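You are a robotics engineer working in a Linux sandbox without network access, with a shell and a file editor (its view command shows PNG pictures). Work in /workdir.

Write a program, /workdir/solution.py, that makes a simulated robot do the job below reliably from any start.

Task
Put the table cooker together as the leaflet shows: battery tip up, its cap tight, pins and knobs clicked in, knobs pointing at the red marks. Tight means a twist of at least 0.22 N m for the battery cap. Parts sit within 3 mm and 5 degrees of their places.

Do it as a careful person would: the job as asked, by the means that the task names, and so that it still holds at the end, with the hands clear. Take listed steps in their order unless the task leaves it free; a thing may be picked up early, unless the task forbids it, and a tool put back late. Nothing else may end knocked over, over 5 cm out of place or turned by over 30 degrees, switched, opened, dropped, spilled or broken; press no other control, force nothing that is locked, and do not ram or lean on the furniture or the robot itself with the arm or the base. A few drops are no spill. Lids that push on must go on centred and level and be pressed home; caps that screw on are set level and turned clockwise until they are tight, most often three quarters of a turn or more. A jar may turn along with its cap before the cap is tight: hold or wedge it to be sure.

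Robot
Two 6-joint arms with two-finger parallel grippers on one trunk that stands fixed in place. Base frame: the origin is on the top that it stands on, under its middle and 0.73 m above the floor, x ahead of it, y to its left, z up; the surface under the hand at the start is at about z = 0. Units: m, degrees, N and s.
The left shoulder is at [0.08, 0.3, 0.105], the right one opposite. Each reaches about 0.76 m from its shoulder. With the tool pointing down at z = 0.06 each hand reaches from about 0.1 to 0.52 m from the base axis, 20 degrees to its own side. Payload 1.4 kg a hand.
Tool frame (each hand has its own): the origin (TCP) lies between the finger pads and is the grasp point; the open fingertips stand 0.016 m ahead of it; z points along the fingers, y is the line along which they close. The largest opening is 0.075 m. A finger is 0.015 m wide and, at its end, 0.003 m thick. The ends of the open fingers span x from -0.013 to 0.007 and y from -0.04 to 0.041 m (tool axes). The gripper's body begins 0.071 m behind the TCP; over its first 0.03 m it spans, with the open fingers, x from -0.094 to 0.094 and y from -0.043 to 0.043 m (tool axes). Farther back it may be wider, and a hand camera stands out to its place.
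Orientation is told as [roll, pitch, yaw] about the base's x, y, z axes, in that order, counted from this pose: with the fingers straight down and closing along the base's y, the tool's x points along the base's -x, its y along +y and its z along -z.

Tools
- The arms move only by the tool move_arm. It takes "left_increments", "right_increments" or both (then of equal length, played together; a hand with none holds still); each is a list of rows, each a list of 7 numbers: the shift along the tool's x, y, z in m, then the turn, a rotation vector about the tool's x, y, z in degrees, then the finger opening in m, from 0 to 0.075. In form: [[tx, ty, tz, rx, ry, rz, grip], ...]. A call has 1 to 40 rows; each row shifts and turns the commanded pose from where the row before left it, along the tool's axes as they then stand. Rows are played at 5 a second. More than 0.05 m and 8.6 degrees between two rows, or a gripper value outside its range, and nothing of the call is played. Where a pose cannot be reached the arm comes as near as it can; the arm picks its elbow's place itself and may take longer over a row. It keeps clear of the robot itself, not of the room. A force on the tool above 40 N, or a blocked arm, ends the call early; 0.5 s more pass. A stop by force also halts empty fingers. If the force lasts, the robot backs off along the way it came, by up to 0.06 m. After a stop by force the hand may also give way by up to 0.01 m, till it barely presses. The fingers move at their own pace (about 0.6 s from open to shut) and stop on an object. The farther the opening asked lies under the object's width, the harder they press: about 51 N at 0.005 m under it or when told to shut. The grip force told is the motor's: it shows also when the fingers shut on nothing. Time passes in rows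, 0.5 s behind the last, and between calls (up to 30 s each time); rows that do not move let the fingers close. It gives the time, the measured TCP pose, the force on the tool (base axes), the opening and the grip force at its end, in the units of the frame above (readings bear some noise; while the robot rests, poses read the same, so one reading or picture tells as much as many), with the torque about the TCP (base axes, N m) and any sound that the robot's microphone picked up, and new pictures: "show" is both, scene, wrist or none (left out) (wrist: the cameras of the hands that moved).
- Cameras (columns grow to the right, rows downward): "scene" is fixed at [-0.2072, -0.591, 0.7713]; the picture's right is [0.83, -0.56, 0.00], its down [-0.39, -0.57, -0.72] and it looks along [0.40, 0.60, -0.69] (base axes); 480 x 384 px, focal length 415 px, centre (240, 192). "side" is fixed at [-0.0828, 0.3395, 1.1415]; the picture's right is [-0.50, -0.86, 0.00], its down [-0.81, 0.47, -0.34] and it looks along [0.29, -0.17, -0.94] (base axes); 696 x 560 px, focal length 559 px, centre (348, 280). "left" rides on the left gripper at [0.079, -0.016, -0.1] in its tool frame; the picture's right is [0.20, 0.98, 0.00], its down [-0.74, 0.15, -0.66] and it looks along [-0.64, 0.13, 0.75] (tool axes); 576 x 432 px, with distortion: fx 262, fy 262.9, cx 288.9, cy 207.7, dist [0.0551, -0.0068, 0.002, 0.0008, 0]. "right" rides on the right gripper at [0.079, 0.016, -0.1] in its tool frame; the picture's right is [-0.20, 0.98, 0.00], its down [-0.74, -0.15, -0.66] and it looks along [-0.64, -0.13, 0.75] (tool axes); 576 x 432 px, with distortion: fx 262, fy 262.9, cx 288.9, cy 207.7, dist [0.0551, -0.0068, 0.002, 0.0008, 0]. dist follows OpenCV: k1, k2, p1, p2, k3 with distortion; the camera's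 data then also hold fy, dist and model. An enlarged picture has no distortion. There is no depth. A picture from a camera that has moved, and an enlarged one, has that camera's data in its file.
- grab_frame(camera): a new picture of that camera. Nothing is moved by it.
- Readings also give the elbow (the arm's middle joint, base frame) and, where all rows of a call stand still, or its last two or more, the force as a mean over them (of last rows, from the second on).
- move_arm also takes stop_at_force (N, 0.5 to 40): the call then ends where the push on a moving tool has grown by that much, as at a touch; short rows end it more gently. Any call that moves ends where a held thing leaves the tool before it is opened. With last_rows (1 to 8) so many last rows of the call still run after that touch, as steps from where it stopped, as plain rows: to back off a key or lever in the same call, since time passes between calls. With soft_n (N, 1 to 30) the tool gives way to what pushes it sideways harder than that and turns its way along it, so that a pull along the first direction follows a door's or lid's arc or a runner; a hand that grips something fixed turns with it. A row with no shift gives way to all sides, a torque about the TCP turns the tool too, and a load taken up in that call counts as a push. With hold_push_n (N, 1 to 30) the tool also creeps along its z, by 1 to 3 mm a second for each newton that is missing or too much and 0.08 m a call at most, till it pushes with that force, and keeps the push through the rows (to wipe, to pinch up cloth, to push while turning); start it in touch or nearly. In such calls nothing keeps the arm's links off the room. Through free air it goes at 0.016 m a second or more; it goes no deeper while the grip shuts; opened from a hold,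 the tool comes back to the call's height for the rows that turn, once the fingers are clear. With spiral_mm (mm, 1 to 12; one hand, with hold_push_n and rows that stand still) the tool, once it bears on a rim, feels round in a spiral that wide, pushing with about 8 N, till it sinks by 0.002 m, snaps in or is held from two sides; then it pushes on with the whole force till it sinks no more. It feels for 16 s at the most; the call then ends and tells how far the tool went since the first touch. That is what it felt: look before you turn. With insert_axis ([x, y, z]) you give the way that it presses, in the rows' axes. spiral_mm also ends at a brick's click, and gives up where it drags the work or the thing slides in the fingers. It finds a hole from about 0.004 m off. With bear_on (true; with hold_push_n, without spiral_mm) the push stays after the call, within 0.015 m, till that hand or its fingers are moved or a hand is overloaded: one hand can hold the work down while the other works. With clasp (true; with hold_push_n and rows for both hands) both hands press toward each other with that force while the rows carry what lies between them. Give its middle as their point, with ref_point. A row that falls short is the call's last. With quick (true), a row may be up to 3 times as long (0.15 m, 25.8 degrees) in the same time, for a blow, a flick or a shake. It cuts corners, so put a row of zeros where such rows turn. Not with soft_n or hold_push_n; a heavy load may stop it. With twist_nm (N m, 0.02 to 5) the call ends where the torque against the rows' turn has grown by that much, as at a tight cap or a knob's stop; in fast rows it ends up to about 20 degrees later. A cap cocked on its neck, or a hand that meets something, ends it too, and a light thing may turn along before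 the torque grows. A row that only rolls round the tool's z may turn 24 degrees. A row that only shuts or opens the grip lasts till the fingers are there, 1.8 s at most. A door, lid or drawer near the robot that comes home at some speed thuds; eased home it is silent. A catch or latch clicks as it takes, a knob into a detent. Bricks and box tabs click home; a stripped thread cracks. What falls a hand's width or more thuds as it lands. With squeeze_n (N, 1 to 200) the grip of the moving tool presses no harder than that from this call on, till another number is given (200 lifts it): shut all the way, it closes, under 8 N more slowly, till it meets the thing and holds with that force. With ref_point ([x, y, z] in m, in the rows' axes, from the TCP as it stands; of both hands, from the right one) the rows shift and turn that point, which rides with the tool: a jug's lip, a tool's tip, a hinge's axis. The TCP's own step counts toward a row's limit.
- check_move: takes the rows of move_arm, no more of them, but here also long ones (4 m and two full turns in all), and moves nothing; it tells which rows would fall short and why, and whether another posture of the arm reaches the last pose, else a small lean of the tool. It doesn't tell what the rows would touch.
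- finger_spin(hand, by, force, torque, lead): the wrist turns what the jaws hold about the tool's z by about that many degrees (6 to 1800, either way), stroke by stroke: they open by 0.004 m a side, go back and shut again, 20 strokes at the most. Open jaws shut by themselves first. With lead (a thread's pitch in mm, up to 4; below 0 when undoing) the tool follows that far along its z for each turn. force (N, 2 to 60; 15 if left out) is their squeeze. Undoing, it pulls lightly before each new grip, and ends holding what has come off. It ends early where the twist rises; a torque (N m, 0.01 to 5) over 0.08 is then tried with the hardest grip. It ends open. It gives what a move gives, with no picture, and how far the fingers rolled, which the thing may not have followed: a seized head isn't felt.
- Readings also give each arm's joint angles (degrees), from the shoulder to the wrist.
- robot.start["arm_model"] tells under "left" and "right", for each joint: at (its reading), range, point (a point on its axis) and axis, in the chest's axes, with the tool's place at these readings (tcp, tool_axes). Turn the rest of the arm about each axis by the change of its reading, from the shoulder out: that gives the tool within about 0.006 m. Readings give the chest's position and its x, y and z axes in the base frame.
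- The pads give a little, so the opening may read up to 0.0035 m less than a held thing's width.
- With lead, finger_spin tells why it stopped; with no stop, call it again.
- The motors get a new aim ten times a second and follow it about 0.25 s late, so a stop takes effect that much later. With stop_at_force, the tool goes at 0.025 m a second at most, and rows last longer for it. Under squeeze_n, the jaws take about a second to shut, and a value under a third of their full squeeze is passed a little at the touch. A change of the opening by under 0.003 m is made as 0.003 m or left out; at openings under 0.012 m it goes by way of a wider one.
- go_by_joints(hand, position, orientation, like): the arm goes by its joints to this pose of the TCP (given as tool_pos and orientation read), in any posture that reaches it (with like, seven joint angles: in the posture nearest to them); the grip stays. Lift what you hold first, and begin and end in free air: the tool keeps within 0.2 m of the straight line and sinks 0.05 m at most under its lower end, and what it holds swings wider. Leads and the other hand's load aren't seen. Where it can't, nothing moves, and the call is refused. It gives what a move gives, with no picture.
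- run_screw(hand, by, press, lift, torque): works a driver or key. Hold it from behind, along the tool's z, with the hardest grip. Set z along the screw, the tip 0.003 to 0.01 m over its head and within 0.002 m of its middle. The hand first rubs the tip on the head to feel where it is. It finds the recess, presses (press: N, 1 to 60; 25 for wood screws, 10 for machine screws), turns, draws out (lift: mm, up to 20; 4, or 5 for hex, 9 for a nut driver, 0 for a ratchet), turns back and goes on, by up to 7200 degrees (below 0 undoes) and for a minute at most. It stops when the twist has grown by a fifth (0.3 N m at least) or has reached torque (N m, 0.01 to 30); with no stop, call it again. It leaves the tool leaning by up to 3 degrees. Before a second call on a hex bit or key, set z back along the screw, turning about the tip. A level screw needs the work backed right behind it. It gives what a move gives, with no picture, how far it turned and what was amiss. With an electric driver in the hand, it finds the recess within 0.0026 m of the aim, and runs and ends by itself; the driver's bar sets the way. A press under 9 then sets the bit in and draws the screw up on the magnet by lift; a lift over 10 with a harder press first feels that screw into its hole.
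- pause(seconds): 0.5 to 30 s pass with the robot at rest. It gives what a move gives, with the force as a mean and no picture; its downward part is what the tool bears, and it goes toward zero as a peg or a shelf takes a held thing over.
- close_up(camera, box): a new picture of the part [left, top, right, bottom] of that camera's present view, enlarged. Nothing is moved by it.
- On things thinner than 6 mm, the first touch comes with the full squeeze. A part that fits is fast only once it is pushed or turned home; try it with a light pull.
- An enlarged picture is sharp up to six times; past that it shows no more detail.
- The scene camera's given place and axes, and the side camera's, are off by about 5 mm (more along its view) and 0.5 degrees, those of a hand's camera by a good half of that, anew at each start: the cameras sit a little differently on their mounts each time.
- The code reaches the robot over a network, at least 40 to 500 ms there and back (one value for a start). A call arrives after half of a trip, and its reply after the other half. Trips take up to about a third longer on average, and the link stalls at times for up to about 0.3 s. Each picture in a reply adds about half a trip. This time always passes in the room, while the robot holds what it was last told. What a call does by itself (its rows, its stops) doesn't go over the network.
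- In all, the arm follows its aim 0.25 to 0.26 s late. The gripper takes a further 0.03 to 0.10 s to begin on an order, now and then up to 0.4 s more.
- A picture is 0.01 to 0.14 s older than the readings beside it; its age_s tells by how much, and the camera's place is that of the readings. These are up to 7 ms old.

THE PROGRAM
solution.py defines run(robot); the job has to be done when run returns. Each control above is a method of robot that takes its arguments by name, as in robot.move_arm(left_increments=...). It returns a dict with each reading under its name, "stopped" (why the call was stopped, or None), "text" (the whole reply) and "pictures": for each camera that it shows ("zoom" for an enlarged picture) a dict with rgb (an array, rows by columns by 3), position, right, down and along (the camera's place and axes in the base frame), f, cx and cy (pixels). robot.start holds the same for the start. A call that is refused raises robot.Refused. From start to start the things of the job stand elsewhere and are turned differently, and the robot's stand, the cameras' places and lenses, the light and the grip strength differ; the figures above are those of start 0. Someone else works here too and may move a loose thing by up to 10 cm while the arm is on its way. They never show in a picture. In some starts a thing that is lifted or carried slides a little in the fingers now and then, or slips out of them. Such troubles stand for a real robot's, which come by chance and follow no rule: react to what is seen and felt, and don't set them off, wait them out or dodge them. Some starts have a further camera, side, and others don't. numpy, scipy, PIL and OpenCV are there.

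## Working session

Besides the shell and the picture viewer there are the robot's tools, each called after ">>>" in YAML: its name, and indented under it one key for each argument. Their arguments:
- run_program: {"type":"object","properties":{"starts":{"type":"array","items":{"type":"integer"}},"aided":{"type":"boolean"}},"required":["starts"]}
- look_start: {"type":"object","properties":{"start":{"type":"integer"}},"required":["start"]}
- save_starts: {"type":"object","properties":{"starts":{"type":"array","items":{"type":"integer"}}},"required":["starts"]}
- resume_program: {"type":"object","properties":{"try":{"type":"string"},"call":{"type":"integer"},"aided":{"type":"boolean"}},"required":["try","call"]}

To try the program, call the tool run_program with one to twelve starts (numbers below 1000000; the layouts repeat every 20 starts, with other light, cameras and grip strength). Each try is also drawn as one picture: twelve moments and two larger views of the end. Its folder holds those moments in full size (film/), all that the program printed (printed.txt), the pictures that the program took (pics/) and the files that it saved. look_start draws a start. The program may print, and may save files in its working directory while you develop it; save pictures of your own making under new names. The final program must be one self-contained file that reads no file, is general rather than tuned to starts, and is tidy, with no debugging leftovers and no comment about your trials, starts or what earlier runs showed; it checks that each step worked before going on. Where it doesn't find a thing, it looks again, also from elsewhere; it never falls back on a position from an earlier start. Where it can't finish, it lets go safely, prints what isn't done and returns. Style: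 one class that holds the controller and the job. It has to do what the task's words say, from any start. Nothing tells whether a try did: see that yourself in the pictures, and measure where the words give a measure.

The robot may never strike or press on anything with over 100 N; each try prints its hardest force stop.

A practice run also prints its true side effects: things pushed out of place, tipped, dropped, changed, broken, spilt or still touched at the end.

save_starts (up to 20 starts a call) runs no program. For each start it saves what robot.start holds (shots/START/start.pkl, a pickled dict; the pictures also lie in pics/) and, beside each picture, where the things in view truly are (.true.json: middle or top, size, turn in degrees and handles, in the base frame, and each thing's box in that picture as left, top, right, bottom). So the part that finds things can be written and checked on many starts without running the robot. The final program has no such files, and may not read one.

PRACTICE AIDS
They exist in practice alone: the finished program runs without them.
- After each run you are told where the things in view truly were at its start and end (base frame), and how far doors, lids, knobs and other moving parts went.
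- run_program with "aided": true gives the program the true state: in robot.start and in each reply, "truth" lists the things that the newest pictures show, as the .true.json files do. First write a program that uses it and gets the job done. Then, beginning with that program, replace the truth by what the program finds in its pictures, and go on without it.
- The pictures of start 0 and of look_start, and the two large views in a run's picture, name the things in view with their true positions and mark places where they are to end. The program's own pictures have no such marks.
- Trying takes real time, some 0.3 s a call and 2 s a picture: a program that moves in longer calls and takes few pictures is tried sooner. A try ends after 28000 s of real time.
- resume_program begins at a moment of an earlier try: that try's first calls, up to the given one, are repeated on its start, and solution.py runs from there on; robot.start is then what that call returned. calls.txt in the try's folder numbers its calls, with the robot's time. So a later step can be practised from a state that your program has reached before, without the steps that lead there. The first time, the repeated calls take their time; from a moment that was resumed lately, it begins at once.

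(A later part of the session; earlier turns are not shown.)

```bash
cd /workdir; wc -l dev/src/*.py; ls runs | tail -20
```

```text
  152 dev/src/1_base.py
  208 dev/src/2_solids.py
  225 dev/src/3_shapes.py
  144 dev/src/4_vision.py
  129 dev/src/5_colour.py
  311 dev/src/6_class.py
  163 dev/src/7_survey.py
  171 dev/src/8_search.py
   94 dev/src/9a_plan.py
 1597 total
008_start16
009_start16
010_start13
010_start16
010_start2
010_start8
011_start0
011_start19
011_start3
011_start5
012_start0
012_start19
012_start5
012_start7
013_start20
013_start21
013_start22
013_start24
013_start26
013_start29
```

```bash
cd /workdir/dev; cat src/1_base.py src/2_solids.py src/3_shapes.py
```

```text
"""Put the table cooker together as its leaflet shows.

The hand cameras find the things by colour and measure them by fitting their
edges. Views of the cooker calibrate both arms. Each part is then fetched with
a planned grasp, lined up over its seat, eased in and checked in a picture.
Lengths are in metres and angles in radians; shapes are drawn in millimetres.
"""
from itertools import product
from types import SimpleNamespace as Record

import cv2
import numpy as np
from scipy.optimize import least_squares
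from scipy.sparse.csgraph import dijkstra
from scipy.spatial import ConvexHull, cKDTree
from scipy.spatial.transform import Rotation

MM, DEG = 1e-3, np.pi / 180
X, Y, Z = np.eye(3)
norm, inv = np.linalg.norm, np.linalg.inv


# ---------------------------------------------------------------- poses

def pose(R=np.eye(3), p=(0, 0, 0)):
    p = np.asarray(p, float)
    T = np.zeros(np.broadcast_shapes(R.shape[:-2], p.shape[:-1]) + (4, 4))
    T[..., :3, :3], T[..., :3, 3], T[..., 3, 3] = R, p, 1
    return T


def shift(x=0, y=0, z=0):
    return pose(p=np.stack(np.broadcast_arrays(x, y, z), -1))


def turn(axis, angle):
    """Rotation about the x, y or z axis (0, 1, 2), as a pose."""
    T = pose(p=np.zeros(np.shape(angle) + (3,)))
    i, j = (axis + 1) % 3, (axis + 2) % 3
    T[..., i, i] = T[..., j, j] = np.cos(angle)
    T[..., j, i], T[..., i, j] = np.sin(angle), -np.sin(angle)
    return T


def apply(T, points):
    return np.asarray(points) @ np.swapaxes(T[..., :3, :3], -1, -2) + (
        T[:3, 3] if T.ndim == 2 else T[..., None, :3, 3])


def nudge(T, step):
    """T moved by a shift and a rotation vector in its own axes."""
    return T @ pose(Rotation.from_rotvec(step[..., 3:]).as_matrix(), step[..., :3])


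def offset(A, B):
    """The nudge that takes A to B."""
    D = inv(A) @ B
    return np.concatenate([D[..., :3, 3], Rotation.from_matrix(D[..., :3, :3]).as_rotvec()], -1)


def swing(a, b):
    """The shortest rotation that takes direction a to direction b."""
    axis = np.cross(a, b)
    angle = np.arctan2(norm(axis), a @ b)
    return pose(Rotation.from_rotvec(axis / (norm(axis) + 1e-12) * angle).as_matrix())


def yaw_of(T):
    return np.arctan2(T[1, 0], T[0, 0])


def upright(T, z=0):
    return shift(T[0, 3], T[1, 3], z) @ turn(2, yaw_of(T))


def carry_over(T):
    """Matrix that expresses a small nudge of a frame in the frame T inside it."""
    R, p = T[:3, :3], T[:3, 3]
    return np.block([[R.T, R.T @ np.cross(np.eye(3), p).T], [np.zeros((3, 3)), R.T]])


def spread(shifts, turns, frame=np.eye(4)):
    """Covariance of a pose that is uncertain by so many mm and degrees in the given frame."""
    sigma = np.r_[np.ones(3) * shifts * MM, np.ones(3) * turns * DEG]
    A = carry_over(inv(frame)) * sigma
    return A @ A.T


# ---------------------------------------------------------------- the arms

SHOULDER = {'left': shift(.06, .3, .105), 'right': shift(.06, -.3, .105)}
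UPPER_ARM, FOREARM, WRIST_LINK, ELBOW_BEND = .264, .2522, .074, 13.76 * DEG
WRIST_IN_TOOL = np.array([-.044, 0, -.1663])
DOWN = turn(1, np.pi)
JOINT_MIN = np.radians([-148, -88, 2, -88, -88, -118])
JOINT_MAX = np.radians([148, 118, 175, 88, 88, 118])
STIFFNESS = np.array([80, 80, 80, 10, 10, 10.])
OPEN = .075


def links(root, q):
    """Frames of the turret, upper arm, forearm, wrist and tool."""
    q0, q1, q2, q3, q4, q5 = np.moveaxis(q, -1, 0)
    turret = root @ turn(2, q0)
    upper = turret @ shift(.02) @ turn(1, q1 - np.pi / 2)
    fore = upper @ shift(UPPER_ARM) @ turn(1, q2 - ELBOW_BEND)
    wrist = fore @ shift(FOREARM) @ turn(1, q3 + ELBOW_BEND - np.pi / 2) @ shift(z=-WRIST_LINK)
    tool = wrist @ turn(0, -q4) @ turn(2, -q5) @ DOWN @ pose(p=-WRIST_IN_TOOL)
    return turret, upper, fore, wrist, tool


def forward(root, q):
    return links(root, q)[-1]


def inverse(root, T):
    """Joint angles for tool poses, and how far they stay inside their limits."""
    T = inv(root) @ T
    wrist = T[..., :3, 3] + T[..., :3, :3] @ WRIST_IN_TOOL
    q0 = np.arctan2(wrist[..., 1], wrist[..., 0])
    M = turn(2, -q0) @ T @ DOWN
    pitch = np.arctan2(M[..., 0, 2], M[..., 2, 2])
    q4 = np.arcsin(np.clip(M[..., 1, 2], -1, 1))
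    q5 = -np.arctan2(M[..., 1, 0], M[..., 1, 1])
    radius = norm(wrist[..., :2], axis=-1)
    r, z = radius - .02 + WRIST_LINK * np.sin(pitch), wrist[..., 2] + WRIST_LINK * np.cos(pitch)
    cosine = (r * r + z * z - UPPER_ARM ** 2 - FOREARM ** 2) / (2 * UPPER_ARM * FOREARM)
    bend = np.arccos(np.clip(cosine, -1, 1))
    q1 = np.pi / 2 - np.arctan2(z, r) - np.arctan2(FOREARM * np.sin(bend),
                                                   UPPER_ARM + FOREARM * np.cos(bend))
    q2 = bend + ELBOW_BEND
    q = np.stack([q0, q1, q2, pitch + np.pi - q1 - q2, q4, q5], -1)
    room = np.minimum(q - JOINT_MIN, JOINT_MAX - q).min(-1)
    return q, np.minimum.reduce([room, bend - .3, 10 * (radius - .06)])


def jacobian(root, q):
    """Shift and turn of the TCP in base axes for each joint's motion."""
    T = forward(root, q)
    J = offset(T, forward(root, q + 1e-6 * np.eye(6))).T / 1e-6
    return np.kron(np.eye(2), T[:3, :3]) @ J


def dead_band(q):
    """How far friction lets each joint trail its command; it grows with the load."""
    turret, upper, fore, wrist, _ = links(np.eye(4), q)
    shoulder, elbow, hand = [(link - turret)[:3, 3] @ turret[:3, 0] for link in (upper, fore, wrist)]
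    at_elbow = 21 * (hand - elbow)
    at_shoulder = at_elbow + 31 * (elbow - shoulder)
    return np.radians([.3, .17 + .13 * abs(at_shoulder), .17 + .13 * abs(at_elbow), .75, .8, .7])


# ---------------------------------------------------------------- solids

def turned(profile, colour, at=(0, 0), smooth=()):
    """Solid of revolution; the smooth corners of its profile show only as an outline."""
    V, at = np.array(profile, float) * MM, np.array([*at, 0]) * MM
    r, z = V[:, 0].max(), V[:, 1]
    return Record(profile=V, at=at, smooth=smooth, colour=colour, planes=None,
                  low=at + [-r, -r, z.min()], high=at + [r, r, z.max()])


def tube(inner, outer, bottom, top, chamfer=0, inner_chamfer=0, foot_chamfer=0):
    corners = [(inner, bottom), (outer - foot_chamfer, bottom), (outer, bottom + foot_chamfer),
               (outer, top - chamfer), (outer - chamfer, top), (inner + inner_chamfer, top),
               (inner, top - inner_chamfer)]
    return list(dict.fromkeys(corners))


def block(points, colour=None, creases=True):
    """Convex solid; each edge is held as its two ends and the normals of its two faces."""
    P = np.array(points, float) * MM
    hull = ConvexHull(P)
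    normals = hull.equations[:, :3]
    edges = [[P[face[k - 1]], P[face[k - 2]], normals[i], normals[j]]
             for i, face in enumerate(hull.simplices) for k, j in enumerate(hull.neighbors[i])
             if j > i and normals[i] @ normals[j] < .9999]
    edges = np.array(edges)
    return Record(profile=None, planes=np.unique(hull.equations.round(7), axis=0), edges=edges,
                  sharp=creases & ((edges[:, 2] * edges[:, 3]).sum(1) < .9), colour=colour,
                  low=P.min(0), high=P.max(0))


def keep_edges(solid, which):
    solid.edges, solid.sharp = solid.edges[which], solid.sharp[which]


def joined(first, second):
    """Two blocks that share a face, without the seam between them."""
    ends = [cKDTree(s.edges[:, :2].reshape(-1, 3)) for s in (second, first)]
    for s, other in zip((first, second), ends):
        keep_edges(s, other.query(s.edges[:, :2])[0].max(1) > 1e-6)
    return [first, second]


def patch(corners, z, colour=None):
    """A flat mark on a level face."""
    s = block([(x, y, z + d) for x, y in corners for d in (-.02, .02)], colour)
    keep_edges(s, s.edges[:, :2, 2].min(1) > z * MM)
    return s


def box(xs, ys, zs, chamfer=0):
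    sides = np.array([xs, ys, zs], float)
    inset = sides + [chamfer, -chamfer]
    return [p for k in range(3) for p in product(*np.where(np.arange(3)[:, None] == k, sides, inset))]


def slab(xs, ys, zs, radius, bevel):
    """Corners of a box with rounded upright edges and a bevelled top."""
    centres = [(xs[1] - radius, ys[1] - radius), (xs[0] + radius, ys[1] - radius),
               (xs[0] + radius, ys[0] + radius), (xs[1] - radius, ys[0] + radius)]
    levels = [(radius, zs[0]), (radius, zs[1] - bevel), (radius - bevel, zs[1])]
    return [(x + r * np.cos(a), y + r * np.sin(a), z) for k, (x, y) in enumerate(centres)
            for a in np.linspace(k, k + 1, 5) * np.pi / 2 for r, z in levels]


def plate(polygon, half_thickness, chamfer):
    """For each corner of a polygon in x and z, the four corners of a chamfered plate."""
    P = np.array(polygon, float)
    D = np.roll(P, -1, 0) - P
    N = D[:, ::-1] * [-1, 1] / norm(D, axis=1)[:, None]
    M = np.roll(N, 1, 0)
    inset = P + chamfer * (N + M) / (1 + (N * M).sum(1))[:, None]
    return np.array([[(x, s * y, z) for (x, z), y in ((p, half_thickness - chamfer), (q, half_thickness))
                      for s in (1, -1)] for p, q in zip(P, inset)])


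def moved(solids, T):
    """Copies of solids at an upright pose."""
    copies = [Record(**vars(s)) for s in solids]
    for s in copies:
        if s.profile is None:
            s.planes = s.planes @ inv(T)
            s.edges = np.concatenate([apply(T, s.edges[:, :2]), s.edges[:, 2:] @ T[:3, :3].T], 1)
            ends = apply(T, list(product(*zip(s.low, s.high))))
            s.low, s.high = ends.min(0), ends.max(0)
        else:
            step = apply(T, s.at) - s.at
            s.at, s.low, s.high = s.at + step, s.low + step, s.high + step
    return copies


def bounds(solids):
    return np.min([s.low for s in solids], 0), np.max([s.high for s in solids], 0)


def box_distance(low, high, points):
    return norm(np.maximum(np.maximum(low - points, points - high), 0), axis=-1)


def distance(solids, points):
    """Signed distance of points from the solids; a lower bound where they are far off."""
    best = np.full(len(points), np.inf)
    for s in solids:
        d = box_distance(s.low, s.high, points)
        near = d < .07
        if s.profile is None:
            outside = (points[near] @ s.planes[:, :3].T + s.planes[:, 3]).max(1)
            d[near] = np.where(outside > 0, np.maximum(outside, d[near]), outside)
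        else:
            local = points[near] - s.at
            P = np.c_[norm(local[:, :2], axis=1), local[:, 2]][:, None] - s.profile
            D = np.roll(s.profile, -1, 0) - s.profile
            t = np.clip((P * D).sum(2) / (D * D).sum(1), 0, 1)
            crossed = ((P[..., 1] >= 0) != (P[..., 1] >= D[:, 1])) & (
                (P[..., 0] * D[:, 1] - P[..., 1] * D[:, 0]) * D[:, 1] < 0)
            d[near] = norm(P - t[..., None] * D, axis=2).min(1) * (1 - 2 * (crossed.sum(1) % 2))
        best = np.minimum(best, d)
    return best


@np.errstate(all='ignore')
def cast(solids, origins, rays, near=0.):
    """Where in (near, 1) the rays origin + t * ray first hit, and which solid (-1: none)."""
    origins, near = np.broadcast_to(origins, rays.shape), np.broadcast_to(near, len(rays))
    best, which = np.ones(len(rays)), np.full(len(rays), -1)
    for k, s in enumerate(solids):
        a, b = (s.low - 1e-6 - origins) / rays, (s.high + 1e-6 - origins) / rays
        i = np.flatnonzero(np.maximum(np.minimum(a, b).max(1), near)
                           < np.minimum(np.maximum(a, b).min(1), best))
        if not len(i):
            continue
        if s.profile is None:
            slope = rays[i] @ s.planes[:, :3].T
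            t = -(origins[i] @ s.planes[:, :3].T + s.planes[:, 3]) / slope
            enter = np.maximum(np.where(slope < 0, t, -np.inf).max(1), near[i])
            t = np.where(enter < np.where(slope >= 0, t, np.inf).min(1) - 1e-5, enter, np.inf)
        else:
            t = profile_hits(s.profile, origins[i] - s.at, rays[i])
            t = np.where(t > near[i, None], t, np.inf).min(1)
        i, t = i[t < best[i]], t[t < best[i]]
        best[i], which[i] = t, k
    return best, which


def profile_hits(V, origins, rays):
    """Where rays meet each flat or conical face of a turned solid (inf: nowhere)."""
    D = np.roll(V, -1, 0) - V
    flat = abs(D[:, 1]) < 1e-7
    A, B, C = [(u[:, :2] * v[:, :2]).sum(1)[:, None]
               for u, v in ((rays, rays), (origins, rays), (origins, origins))]
    z, dz = origins[:, 2:], rays[:, 2:]
    t = (V[flat, 1] - z) / dz
    along = (np.sqrt(A * t * t + 2 * B * t + C) - V[flat, 0]) / D[flat, 0]
    hits = [np.where((along >= 0) & (along <= 1), t, np.inf)]
    V, D = V[~flat], D[~flat]
    r, dr = V[:, 0] + D[:, 0] / D[:, 1] * (z - V[:, 1]), D[:, 0] / D[:, 1] * dz
    a, b, c = A - dr * dr, B - r * dr, C - r * r
    root = np.sqrt(b * b - a * c)
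    for t in ((-b - root) / a, (-b + root) / a):
        along = (z + t * dz - V[:, 1]) / D[:, 1]
        hits.append(np.where((along >= 0) & (along <= 1) & (root > 1e-7), t, np.inf))
    return np.hstack(hits)


def in_sight(scenery, points, eye):
    """Which points no (solids, pose) of the scenery hides from the eye."""
    free = np.ones(len(points), bool)
    for solids, T in scenery:
        P = apply(inv(T), points[free])
        rays = apply(inv(T), eye) - P
        free[free] = cast(solids, P, rays, .25 * MM / norm(rays, axis=1))[1] < 0
    return free


def outline(solids, eye, step):
    """Points, tangents and edge numbers along the edges that face the eye."""
    pieces = []

    def add_line(a, b):
        count = int(norm(b - a) / step + .5)
        t = (np.arange(count)[:, None] + .5) / max(count, 1)
        pieces.append((a + t * (b - a), np.tile((b - a) / norm(b - a), (count, 1))))

    for s in solids:
        if s.profile is None:
            front, back = [((eye - s.edges[:, 0]) * s.edges[:, j]).sum(1) > 0 for j in (2, 3)]
            for a, b, _, _ in s.edges[(front ^ back) | (front & s.sharp)]:
                add_line(a, b)
            continue
        c, D = eye - s.at, np.roll(s.profile, -1, 0) - s.profile
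        N = D[:, ::-1] * [1, -1]
        for i, (r, z) in enumerate(s.profile):
            if r > 0:
                angles = np.linspace(0, 2 * np.pi, max(int(2 * np.pi * r / step), 12), endpoint=False)
                U = np.c_[np.cos(angles), np.sin(angles), 0 * angles]
                front, back = [n[0] * (U @ c - r) + n[1] * (c[2] - z) > 0 for n in (N[i - 1], N[i])]
                U = U[front ^ back if i in s.smooth else front | back]
                pieces.append((s.at + U * r + z * Z, np.cross(Z, U)))
            if abs(D[i, 1]) > 1.2 * MM and 2 * r + D[i, 0] > 0:
                grazing = (r - N[i, 1] * (c[2] - z) / N[i, 0]) / (norm(c[:2]) + 1e-9)
                for sign in (1, -1) if abs(grazing) < 1 else ():
                    a = np.arctan2(c[1], c[0]) + sign * np.arccos(grazing)
                    B = np.array([[np.cos(a), np.sin(a), 0], Z])
                    add_line(s.at + s.profile[i] @ B, s.at + (s.profile[i] + D[i]) @ B)
    points, tangents = map(np.vstack, zip(*pieces))
    return points, tangents, np.repeat(np.arange(len(pieces)), [len(p) for p, _ in pieces])


# ---------------------------------------------------------------- the things

TOP = 56
COPPER_SOCKET, WHITE_SOCKET = (-26, 26), (-26, -26)
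NECK, TIMER, GAS = (66.1, -137), (-4, -137), (-62, -137)


def cooker_shape():
    """Origin on the table under the burner, x toward the gas inlet."""
    solids = [block(slab((-100, 100), (-177, 93), (8, TOP), 14, 1.5), 'light'),
              turned(tube(0, 46, TOP, TOP + 5, 1.55), 'light'),
              turned(tube(0, 6.9, TOP + 5, TOP + 30.8, 1.2), 'brass'),
              turned(tube(17.1, 19.45, TOP, TOP + 9.2, .45), 'dark', NECK)]
    for at, colour in ((COPPER_SOCKET, 'copper'), (WHITE_SOCKET, 'light')):
        solids.append(turned(tube(3.05, 6.95, TOP + 5, TOP + 15, .8, .85), colour, at))
    for x, y in (TIMER, GAS):
        solids += [turned(tube(0, 11, TOP, TOP + 4, 1), 'light', (x, y)),
                   turned(tube(0, 3.9, TOP + 4, TOP + 21.9, .8), 'brass', (x, y)),
                   patch([(x + 23.1, y), (x + 29.1, y - 4.8), (x + 29.1, y + 4.8)], TOP, 'red')]
    return solids


def guard_shape():
    solids = [turned(tube(66.4, 70.5, 0, 22), 'dark')]
    for T in turn(2, np.arange(4) * np.pi / 2):
        slot = apply(T, box((53.6, 64.2), (-3.3, 3.3), (0, 0)))
        solids += [block(apply(T, box((50, 66.9), (-7.5, 7.5), (0, 22))), 'dark'),
                   patch(slot[:, :2], 22, 'dark')]
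    return solids


def rest_shape():
    """Origin under the tenon, x along the arm."""
    side = plate([(-7.7, 15.2), (10.7, 15.2), (10.5, 42.5), (30.2, 48.9), (30.2, 56), (-4.4, 56), (-9.4, 51)], 3, .8)
    leg, arm = [block(np.vstack(side[i]), 'dark') for i in ([0, 1, 2, 5, 6], [2, 3, 4, 5])]
    return joined(leg, arm) + [block(box((-5, 5), (-3, 3), (0, 15.3)), 'dark')]


def knob_shape(colour):
    """x along the white stripe."""
    return [turned(tube(0, 15, 0, 11, .85), colour), turned(tube(0, 14.25, 11, 12.85, .5, 0, .5), colour),
            block(box((-13.9, 13.9), (-4.2, 4.2), (10.85, 25), 1.35), colour),
            patch(list(product((2.7, 12.8), (-1.33, 1.33))), 25, 'light')]


def pin_shape(colour, tip, length):
    return [turned([(0, 0), (2.2, 0), (3, .8), (3, 9), (0, 9)], None),
            turned(tube(0, 5.5, 9, 29, .8, 0, .8), colour), turned(tube(0, tip, 29, length), None)]


SHAPES = {
    'cooker': cooker_shape(),
    'rack': [block(slab((-154.7, 79.2), (-47.3, 16.5), (0, 18.7), 5.5, .85), 'brown')],
    'drip pan': [turned([(47.15, 0), (73.1, 0), (73.1, 9.6), (79.5, 18), (78.2, 18), (72.4, 9.6),
                         (72.4, 1.3), (47.15, 1.3)], 'light')],
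    'copper pin': pin_shape('copper', 2.5, 37),
    'white pin': pin_shape('light', .9, 35),
    'burner head': [turned([(7.45, 0), (27, 0), (28, 1), (28, 15), (27, 16), (20, 16), (20, 19.3),
                            (19.3, 20), (17.7, 20), (17, 19.3), (17, 16), (8.45, 16), (7.45, 15)], 'light')],
    'flame ring': [turned(tube(20.2, 28.6, 0, 12, .8, .8, .8), 'brass')],
    'crown': [turned(tube(7.45, 13, 0, 22, .8, .8, .8), 'brass')],
    'ring cover': [turned(tube(15.5, 29.5, 6, 12, 1.6, 1), 'dark'), turned(tube(17, 19.5, 0, 6), 'dark')],
    'crown cover': [turned(tube(0, 14.5, 7, 14, 1.5), 'dark'), turned(tube(0, 6.75, 0, 7), 'dark')],
    'wind guard': guard_shape(),
    'pot rest': rest_shape(),
    'battery': [turned(tube(0, 16.5, 0, 42), 'blue'), turned(tube(0, 16.5, 42, 59, .5), 'brass'),
                turned(tube(0, 4.5, 59, 61), None)],
    'cap': [turned(tube(0, 22.5, 0, 17.6, .9), 'dark')],
    'collar': [turned(tube(11.55, 22, 0, 8, 1.8), 'light', smooth=(2, 3))],
    'black knob': knob_shape('dark'),
    'red knob': knob_shape('red'),
}
RACK_PITCH = 38 * MM
RACK_SLOTS = shift((np.arange(4) - 1.5) * RACK_PITCH, 0, 4 * MM) @ turn(2, -np.pi / 2)
FULL_RACK = SHAPES['rack'] + [solid for T in RACK_SLOTS for solid in moved(SHAPES['pot rest'], T)]

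# The leaflet's steps: each part with its seat on the cooker (x, y, z in mm, and its turn in degrees).
STEPS = [('drip pan', 0, 0, TOP, 0), ('copper pin', *COPPER_SOCKET, 62, 0), ('white pin', *WHITE_SOCKET, 62, 0),
         ('burner head', 0, 0, 61, 0), ('flame ring', 0, 0, 77, 0), ('crown', 0, 0, 77, 0),
         ('ring cover', 0, 0, 83, 0), ('crown cover', 0, 0, 92, 0), ('wind guard', 0, 0, 57.3, 45),
         *[('pot rest', -58.9 * np.cos(a * DEG), -58.9 * np.sin(a * DEG), 64.1, a) for a in (45, 135, -135, -45)],
         ('battery', *NECK, 10, 0), ('cap', *NECK, TOP + 1, 0), ('collar', *TIMER, TOP, 0), ('collar', *GAS, TOP, 0),
         ('black knob', *GAS, 64.5, 0), ('red knob', *TIMER, 64.5, 0)]
PINS, KNOBS = ('copper pin', 'white pin'), ('black knob', 'red knob')


def symmetries(kind, T):
    """The poses that leave a part as it is at T."""
    step = 360 if kind in (*KNOBS, 'pot rest') else 90 if kind == 'wind guard' else 10
    return T @ turn(2, np.arange(0, 360, 180 if kind in PINS and T[2, 2] < .7 else step) * DEG)


def lying_poses(kind):
    """The ways in which a loose part lies on the table."""
    if kind in PINS:
        heading, slope = np.array(list(product(range(0, 360, 20), (0, 22, -22)))).T * DEG
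        return (shift(z=5.5 * MM + abs(slope) * .012) @ turn(2, heading) @ turn(1, np.pi / 2 + slope)
                @ pose(p=-middle_of(kind)))
    return turn(2, np.arange(0, 360 if kind in KNOBS else 90 if kind == 'wind guard' else 1, 15) * DEG)


def middle_of(kind):
    return np.mean(bounds(SHAPES[kind]), 0)


def laid_down(kind, T):
    """A measured pose, set right by the table that the part lies on."""
    if kind not in PINS:
        return upright(T)
    middle, heading, slope = apply(T, middle_of(kind)), np.arctan2(T[1, 2], T[0, 2]), -np.arcsin(T[2, 2])
    if abs(slope) < 8 * DEG:
        middle[2], slope = 5.5 * MM, 0
    return pose(p=middle) @ turn(2, heading) @ turn(1, np.pi / 2 + slope) @ pose(p=-middle_of(kind))


# The main colour and the width of each kind of loose part.
LOOKS = {kind: (SHAPES[kind][1 if kind in PINS else 0].colour, np.ptp(bounds(SHAPES[kind]), axis=0)[0])
         for kind, *_ in STEPS if kind != 'pot rest'}

# For each kind: how far above its seat it starts to engage (mm), and the push that sets it home (N).
FITS = {'drip pan': (15, 0), 'copper pin': (9, 30), 'white pin': (9, 30), 'burner head': (26, 0),
        'flame ring': (4, 0), 'crown': (10, 0), 'ring cover': (16, 0), 'crown cover': (7, 0), 'wind guard': (17, 0),
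        'pot rest': (15.5, 0), 'battery': (55, 0), 'cap': (9, 0), 'collar': (5, 0),
        'black knob': (13.5, 30), 'red knob': (13.5, 30)}

# For each round kind: the height of the finger tips on it, and its width there (mm).
ROUND_GRIPS = {'burner head': (5, 56), 'flame ring': (2, 57.2), 'crown': (13.5, 26), 'ring cover': (6.8, 59),
               'crown cover': (5, 29), 'battery': (51, 33), 'cap': (4, 45), 'collar': (1.3, 44),
               'black knob': (2.5, 30), 'red knob': (2.5, 30)}


def pinch(frame, tilt, width, cost=0., lead=1., gap=9):
    """A grasp that closes along a frame's y with the finger tips at its origin, tilted camera side down."""
    corner = lead * 3.5 * np.clip(tilt / 30, -1, 1)
    rise = bool(lead) * (6.3 - abs(corner)) * np.sin(abs(tilt) * DEG)
    T = frame @ shift(z=rise * MM) @ DOWN @ turn(1, -tilt * DEG) @ shift((.7 - corner) * MM, 0, -16 * MM)
    return Record(T=T, width=width * MM, opening=min((width + 2 * gap) * MM, OPEN), cost=cost)


def grasps_of(kind):
    """The ways to hold a part, as tool poses in its frame."""
    tilts, flips = (0, 10, -10, 20, -20, 30, 40), turn(2, np.array([0, np.pi]))
    if kind in ROUND_GRIPS:
        tips, width = ROUND_GRIPS[kind]
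        return [pinch(R @ shift(z=tips * MM), tilt, width, (tilt / 25) ** 2) for tilt in tilts
                for R in turn(2, np.arange(0, 360 if kind in KNOBS else 1, 15) * DEG)]
    if kind == 'drip pan':
        flare = shift(0, 73.7 * MM, 10.8 * MM) @ turn(0, -36 * DEG)
        return [pinch(flare @ R, tilt, 1.1, (tilt / 20) ** 2, gap=7) for tilt in (0, 12, -12) for R in flips]
    if kind == 'wind guard':
        return [pinch(turn(2, a * DEG) @ shift(0, 68.4 * MM, 13.5 * MM) @ R, tilt, 4.3, (tilt / 25) ** 2, gap=5)
                for tilt in tilts for a in (25, 45, 65) for R in flips]
    if kind == 'pot rest':
        return [pinch(shift(2 * MM, 0, 32 * MM) @ R, tilt, 6, (tilt / 40) ** 2, gap=7)
                for tilt in range(-40, 51, 10) for R in flips]
    across = [pinch(shift(np.sign(tilt) * (4.3 - 6.3 * abs(np.cos(tilt * DEG))) * MM, 0,
                          (19 - 4.5 * np.cos(tilt * DEG)) * MM), tilt, 11, lead=0, gap=5)
              for size in (*range(35, 66, 5), 75, 90, 105, 120, 135) for tilt in (size, -size)]
    return across


GRASPS = {kind: grasps_of(kind) for kind in FITS}

# A finger's section at three heights: z, back x, front x, inner face (back, front), thickness.
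FINGER = np.array([(16, -7, 5.6, 0, 0, 2.54), (-10.85, -28.3, 6, .4, -.3, 7.1),
                   (-55.5, -72.2, 5.7, 3.9, 2.5, 25.9)])
PALM = block(box((-95, 8), (-45, 45), (-100, -62)))


def finger_shapes(opening):
    """The two fingers in the tool frame."""
    levels = np.array([[(front, b, z), (front, thick, z), (back, a, z), (back, thick * (1 if z > 0 else .8), z)]
                       for z, back, front, a, b, thick in FINGER]) + Y * opening / 2 / MM
    solids = [block(np.vstack(levels[k:k + 2]) * [1, sign, 1], creases=False) for sign in (1, -1) for k in (0, 1)]
    for s in solids:
        heights = s.edges[:, :2, 2]
        keep_edges(s, (np.ptp(heights, axis=1) > MM) | (heights[:, 0] > 0))
    return solids


def beads(start, end, radius):
    """A row of balls (x, y, z, radius), given in mm."""
    count = int(norm(np.subtract(end, start)) / max(.8 * radius, 3)) + 2
    return np.c_[np.linspace(start, end, count), np.full(count, radius)] * MM


def finger_balls():
    rows = []
    for z in (14.8, 12, 9, 5.5, 2, -2, -7, -13, -20, -28, -37, -47, -57):
        _, back, front, _, inner, outer = [np.interp(-z, -FINGER[:, 0], column) for column in FINGER.T]
        r = (outer - inner) / 2
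        rows.append(beads((back + r, inner + r, z), (front - r, inner + r, z), r))
    return np.vstack(rows)


FINGER_BALLS = finger_balls()
LINK_BALLS = [beads((0, 0, -70), (15, 0, 5), 48),
              beads((70, 0, 0), (264, 0, 0), 44),
              np.vstack([beads((0, 0, 0), (40, 0, 50), 42), beads((70, 0, 42), (252, 0, 0), 38)]),
              np.vstack([beads((0, 0, 50), (0, 0, 0), 38), beads((40, 0, 0), (78, 0, 0), 38)]),
              np.vstack([beads((-44, 0, -170), (-44, 0, -115), 36), beads((-10, 0, -150), (75, 0, -125), 16),
                         beads((86, -14, -108), (86, 14, -108), 22)]
                        + [beads((-80, y, -82), (-8, y, -82), 23) for y in (-27, 0, 27)])]


def hand_balls(opening):
    finger = FINGER_BALLS + [0, opening / 2, 0, 0]
    return np.vstack([finger, finger * [1, -1, 1, 1], LINK_BALLS[-1]])


def skin(solids, step=5 * MM):
    """Balls of no size along the edges of a shape."""
    points = np.vstack([outline(solids, eye, step)[0] for eye in (Z + .01 * X, .01 * X - Z)])
    points = points[np.unique((points / step).round(), axis=0, return_index=True)[1]]
    return np.c_[points, np.zeros(len(points))]


SKINS = {kind: skin(solids) for kind, solids in SHAPES.items()}


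def place_balls(T, balls):
    centres = apply(T, balls[:, :3])
    return np.concatenate([centres, np.broadcast_to(balls[:, 3:], centres.shape[:-1] + (1,))], -1)
```

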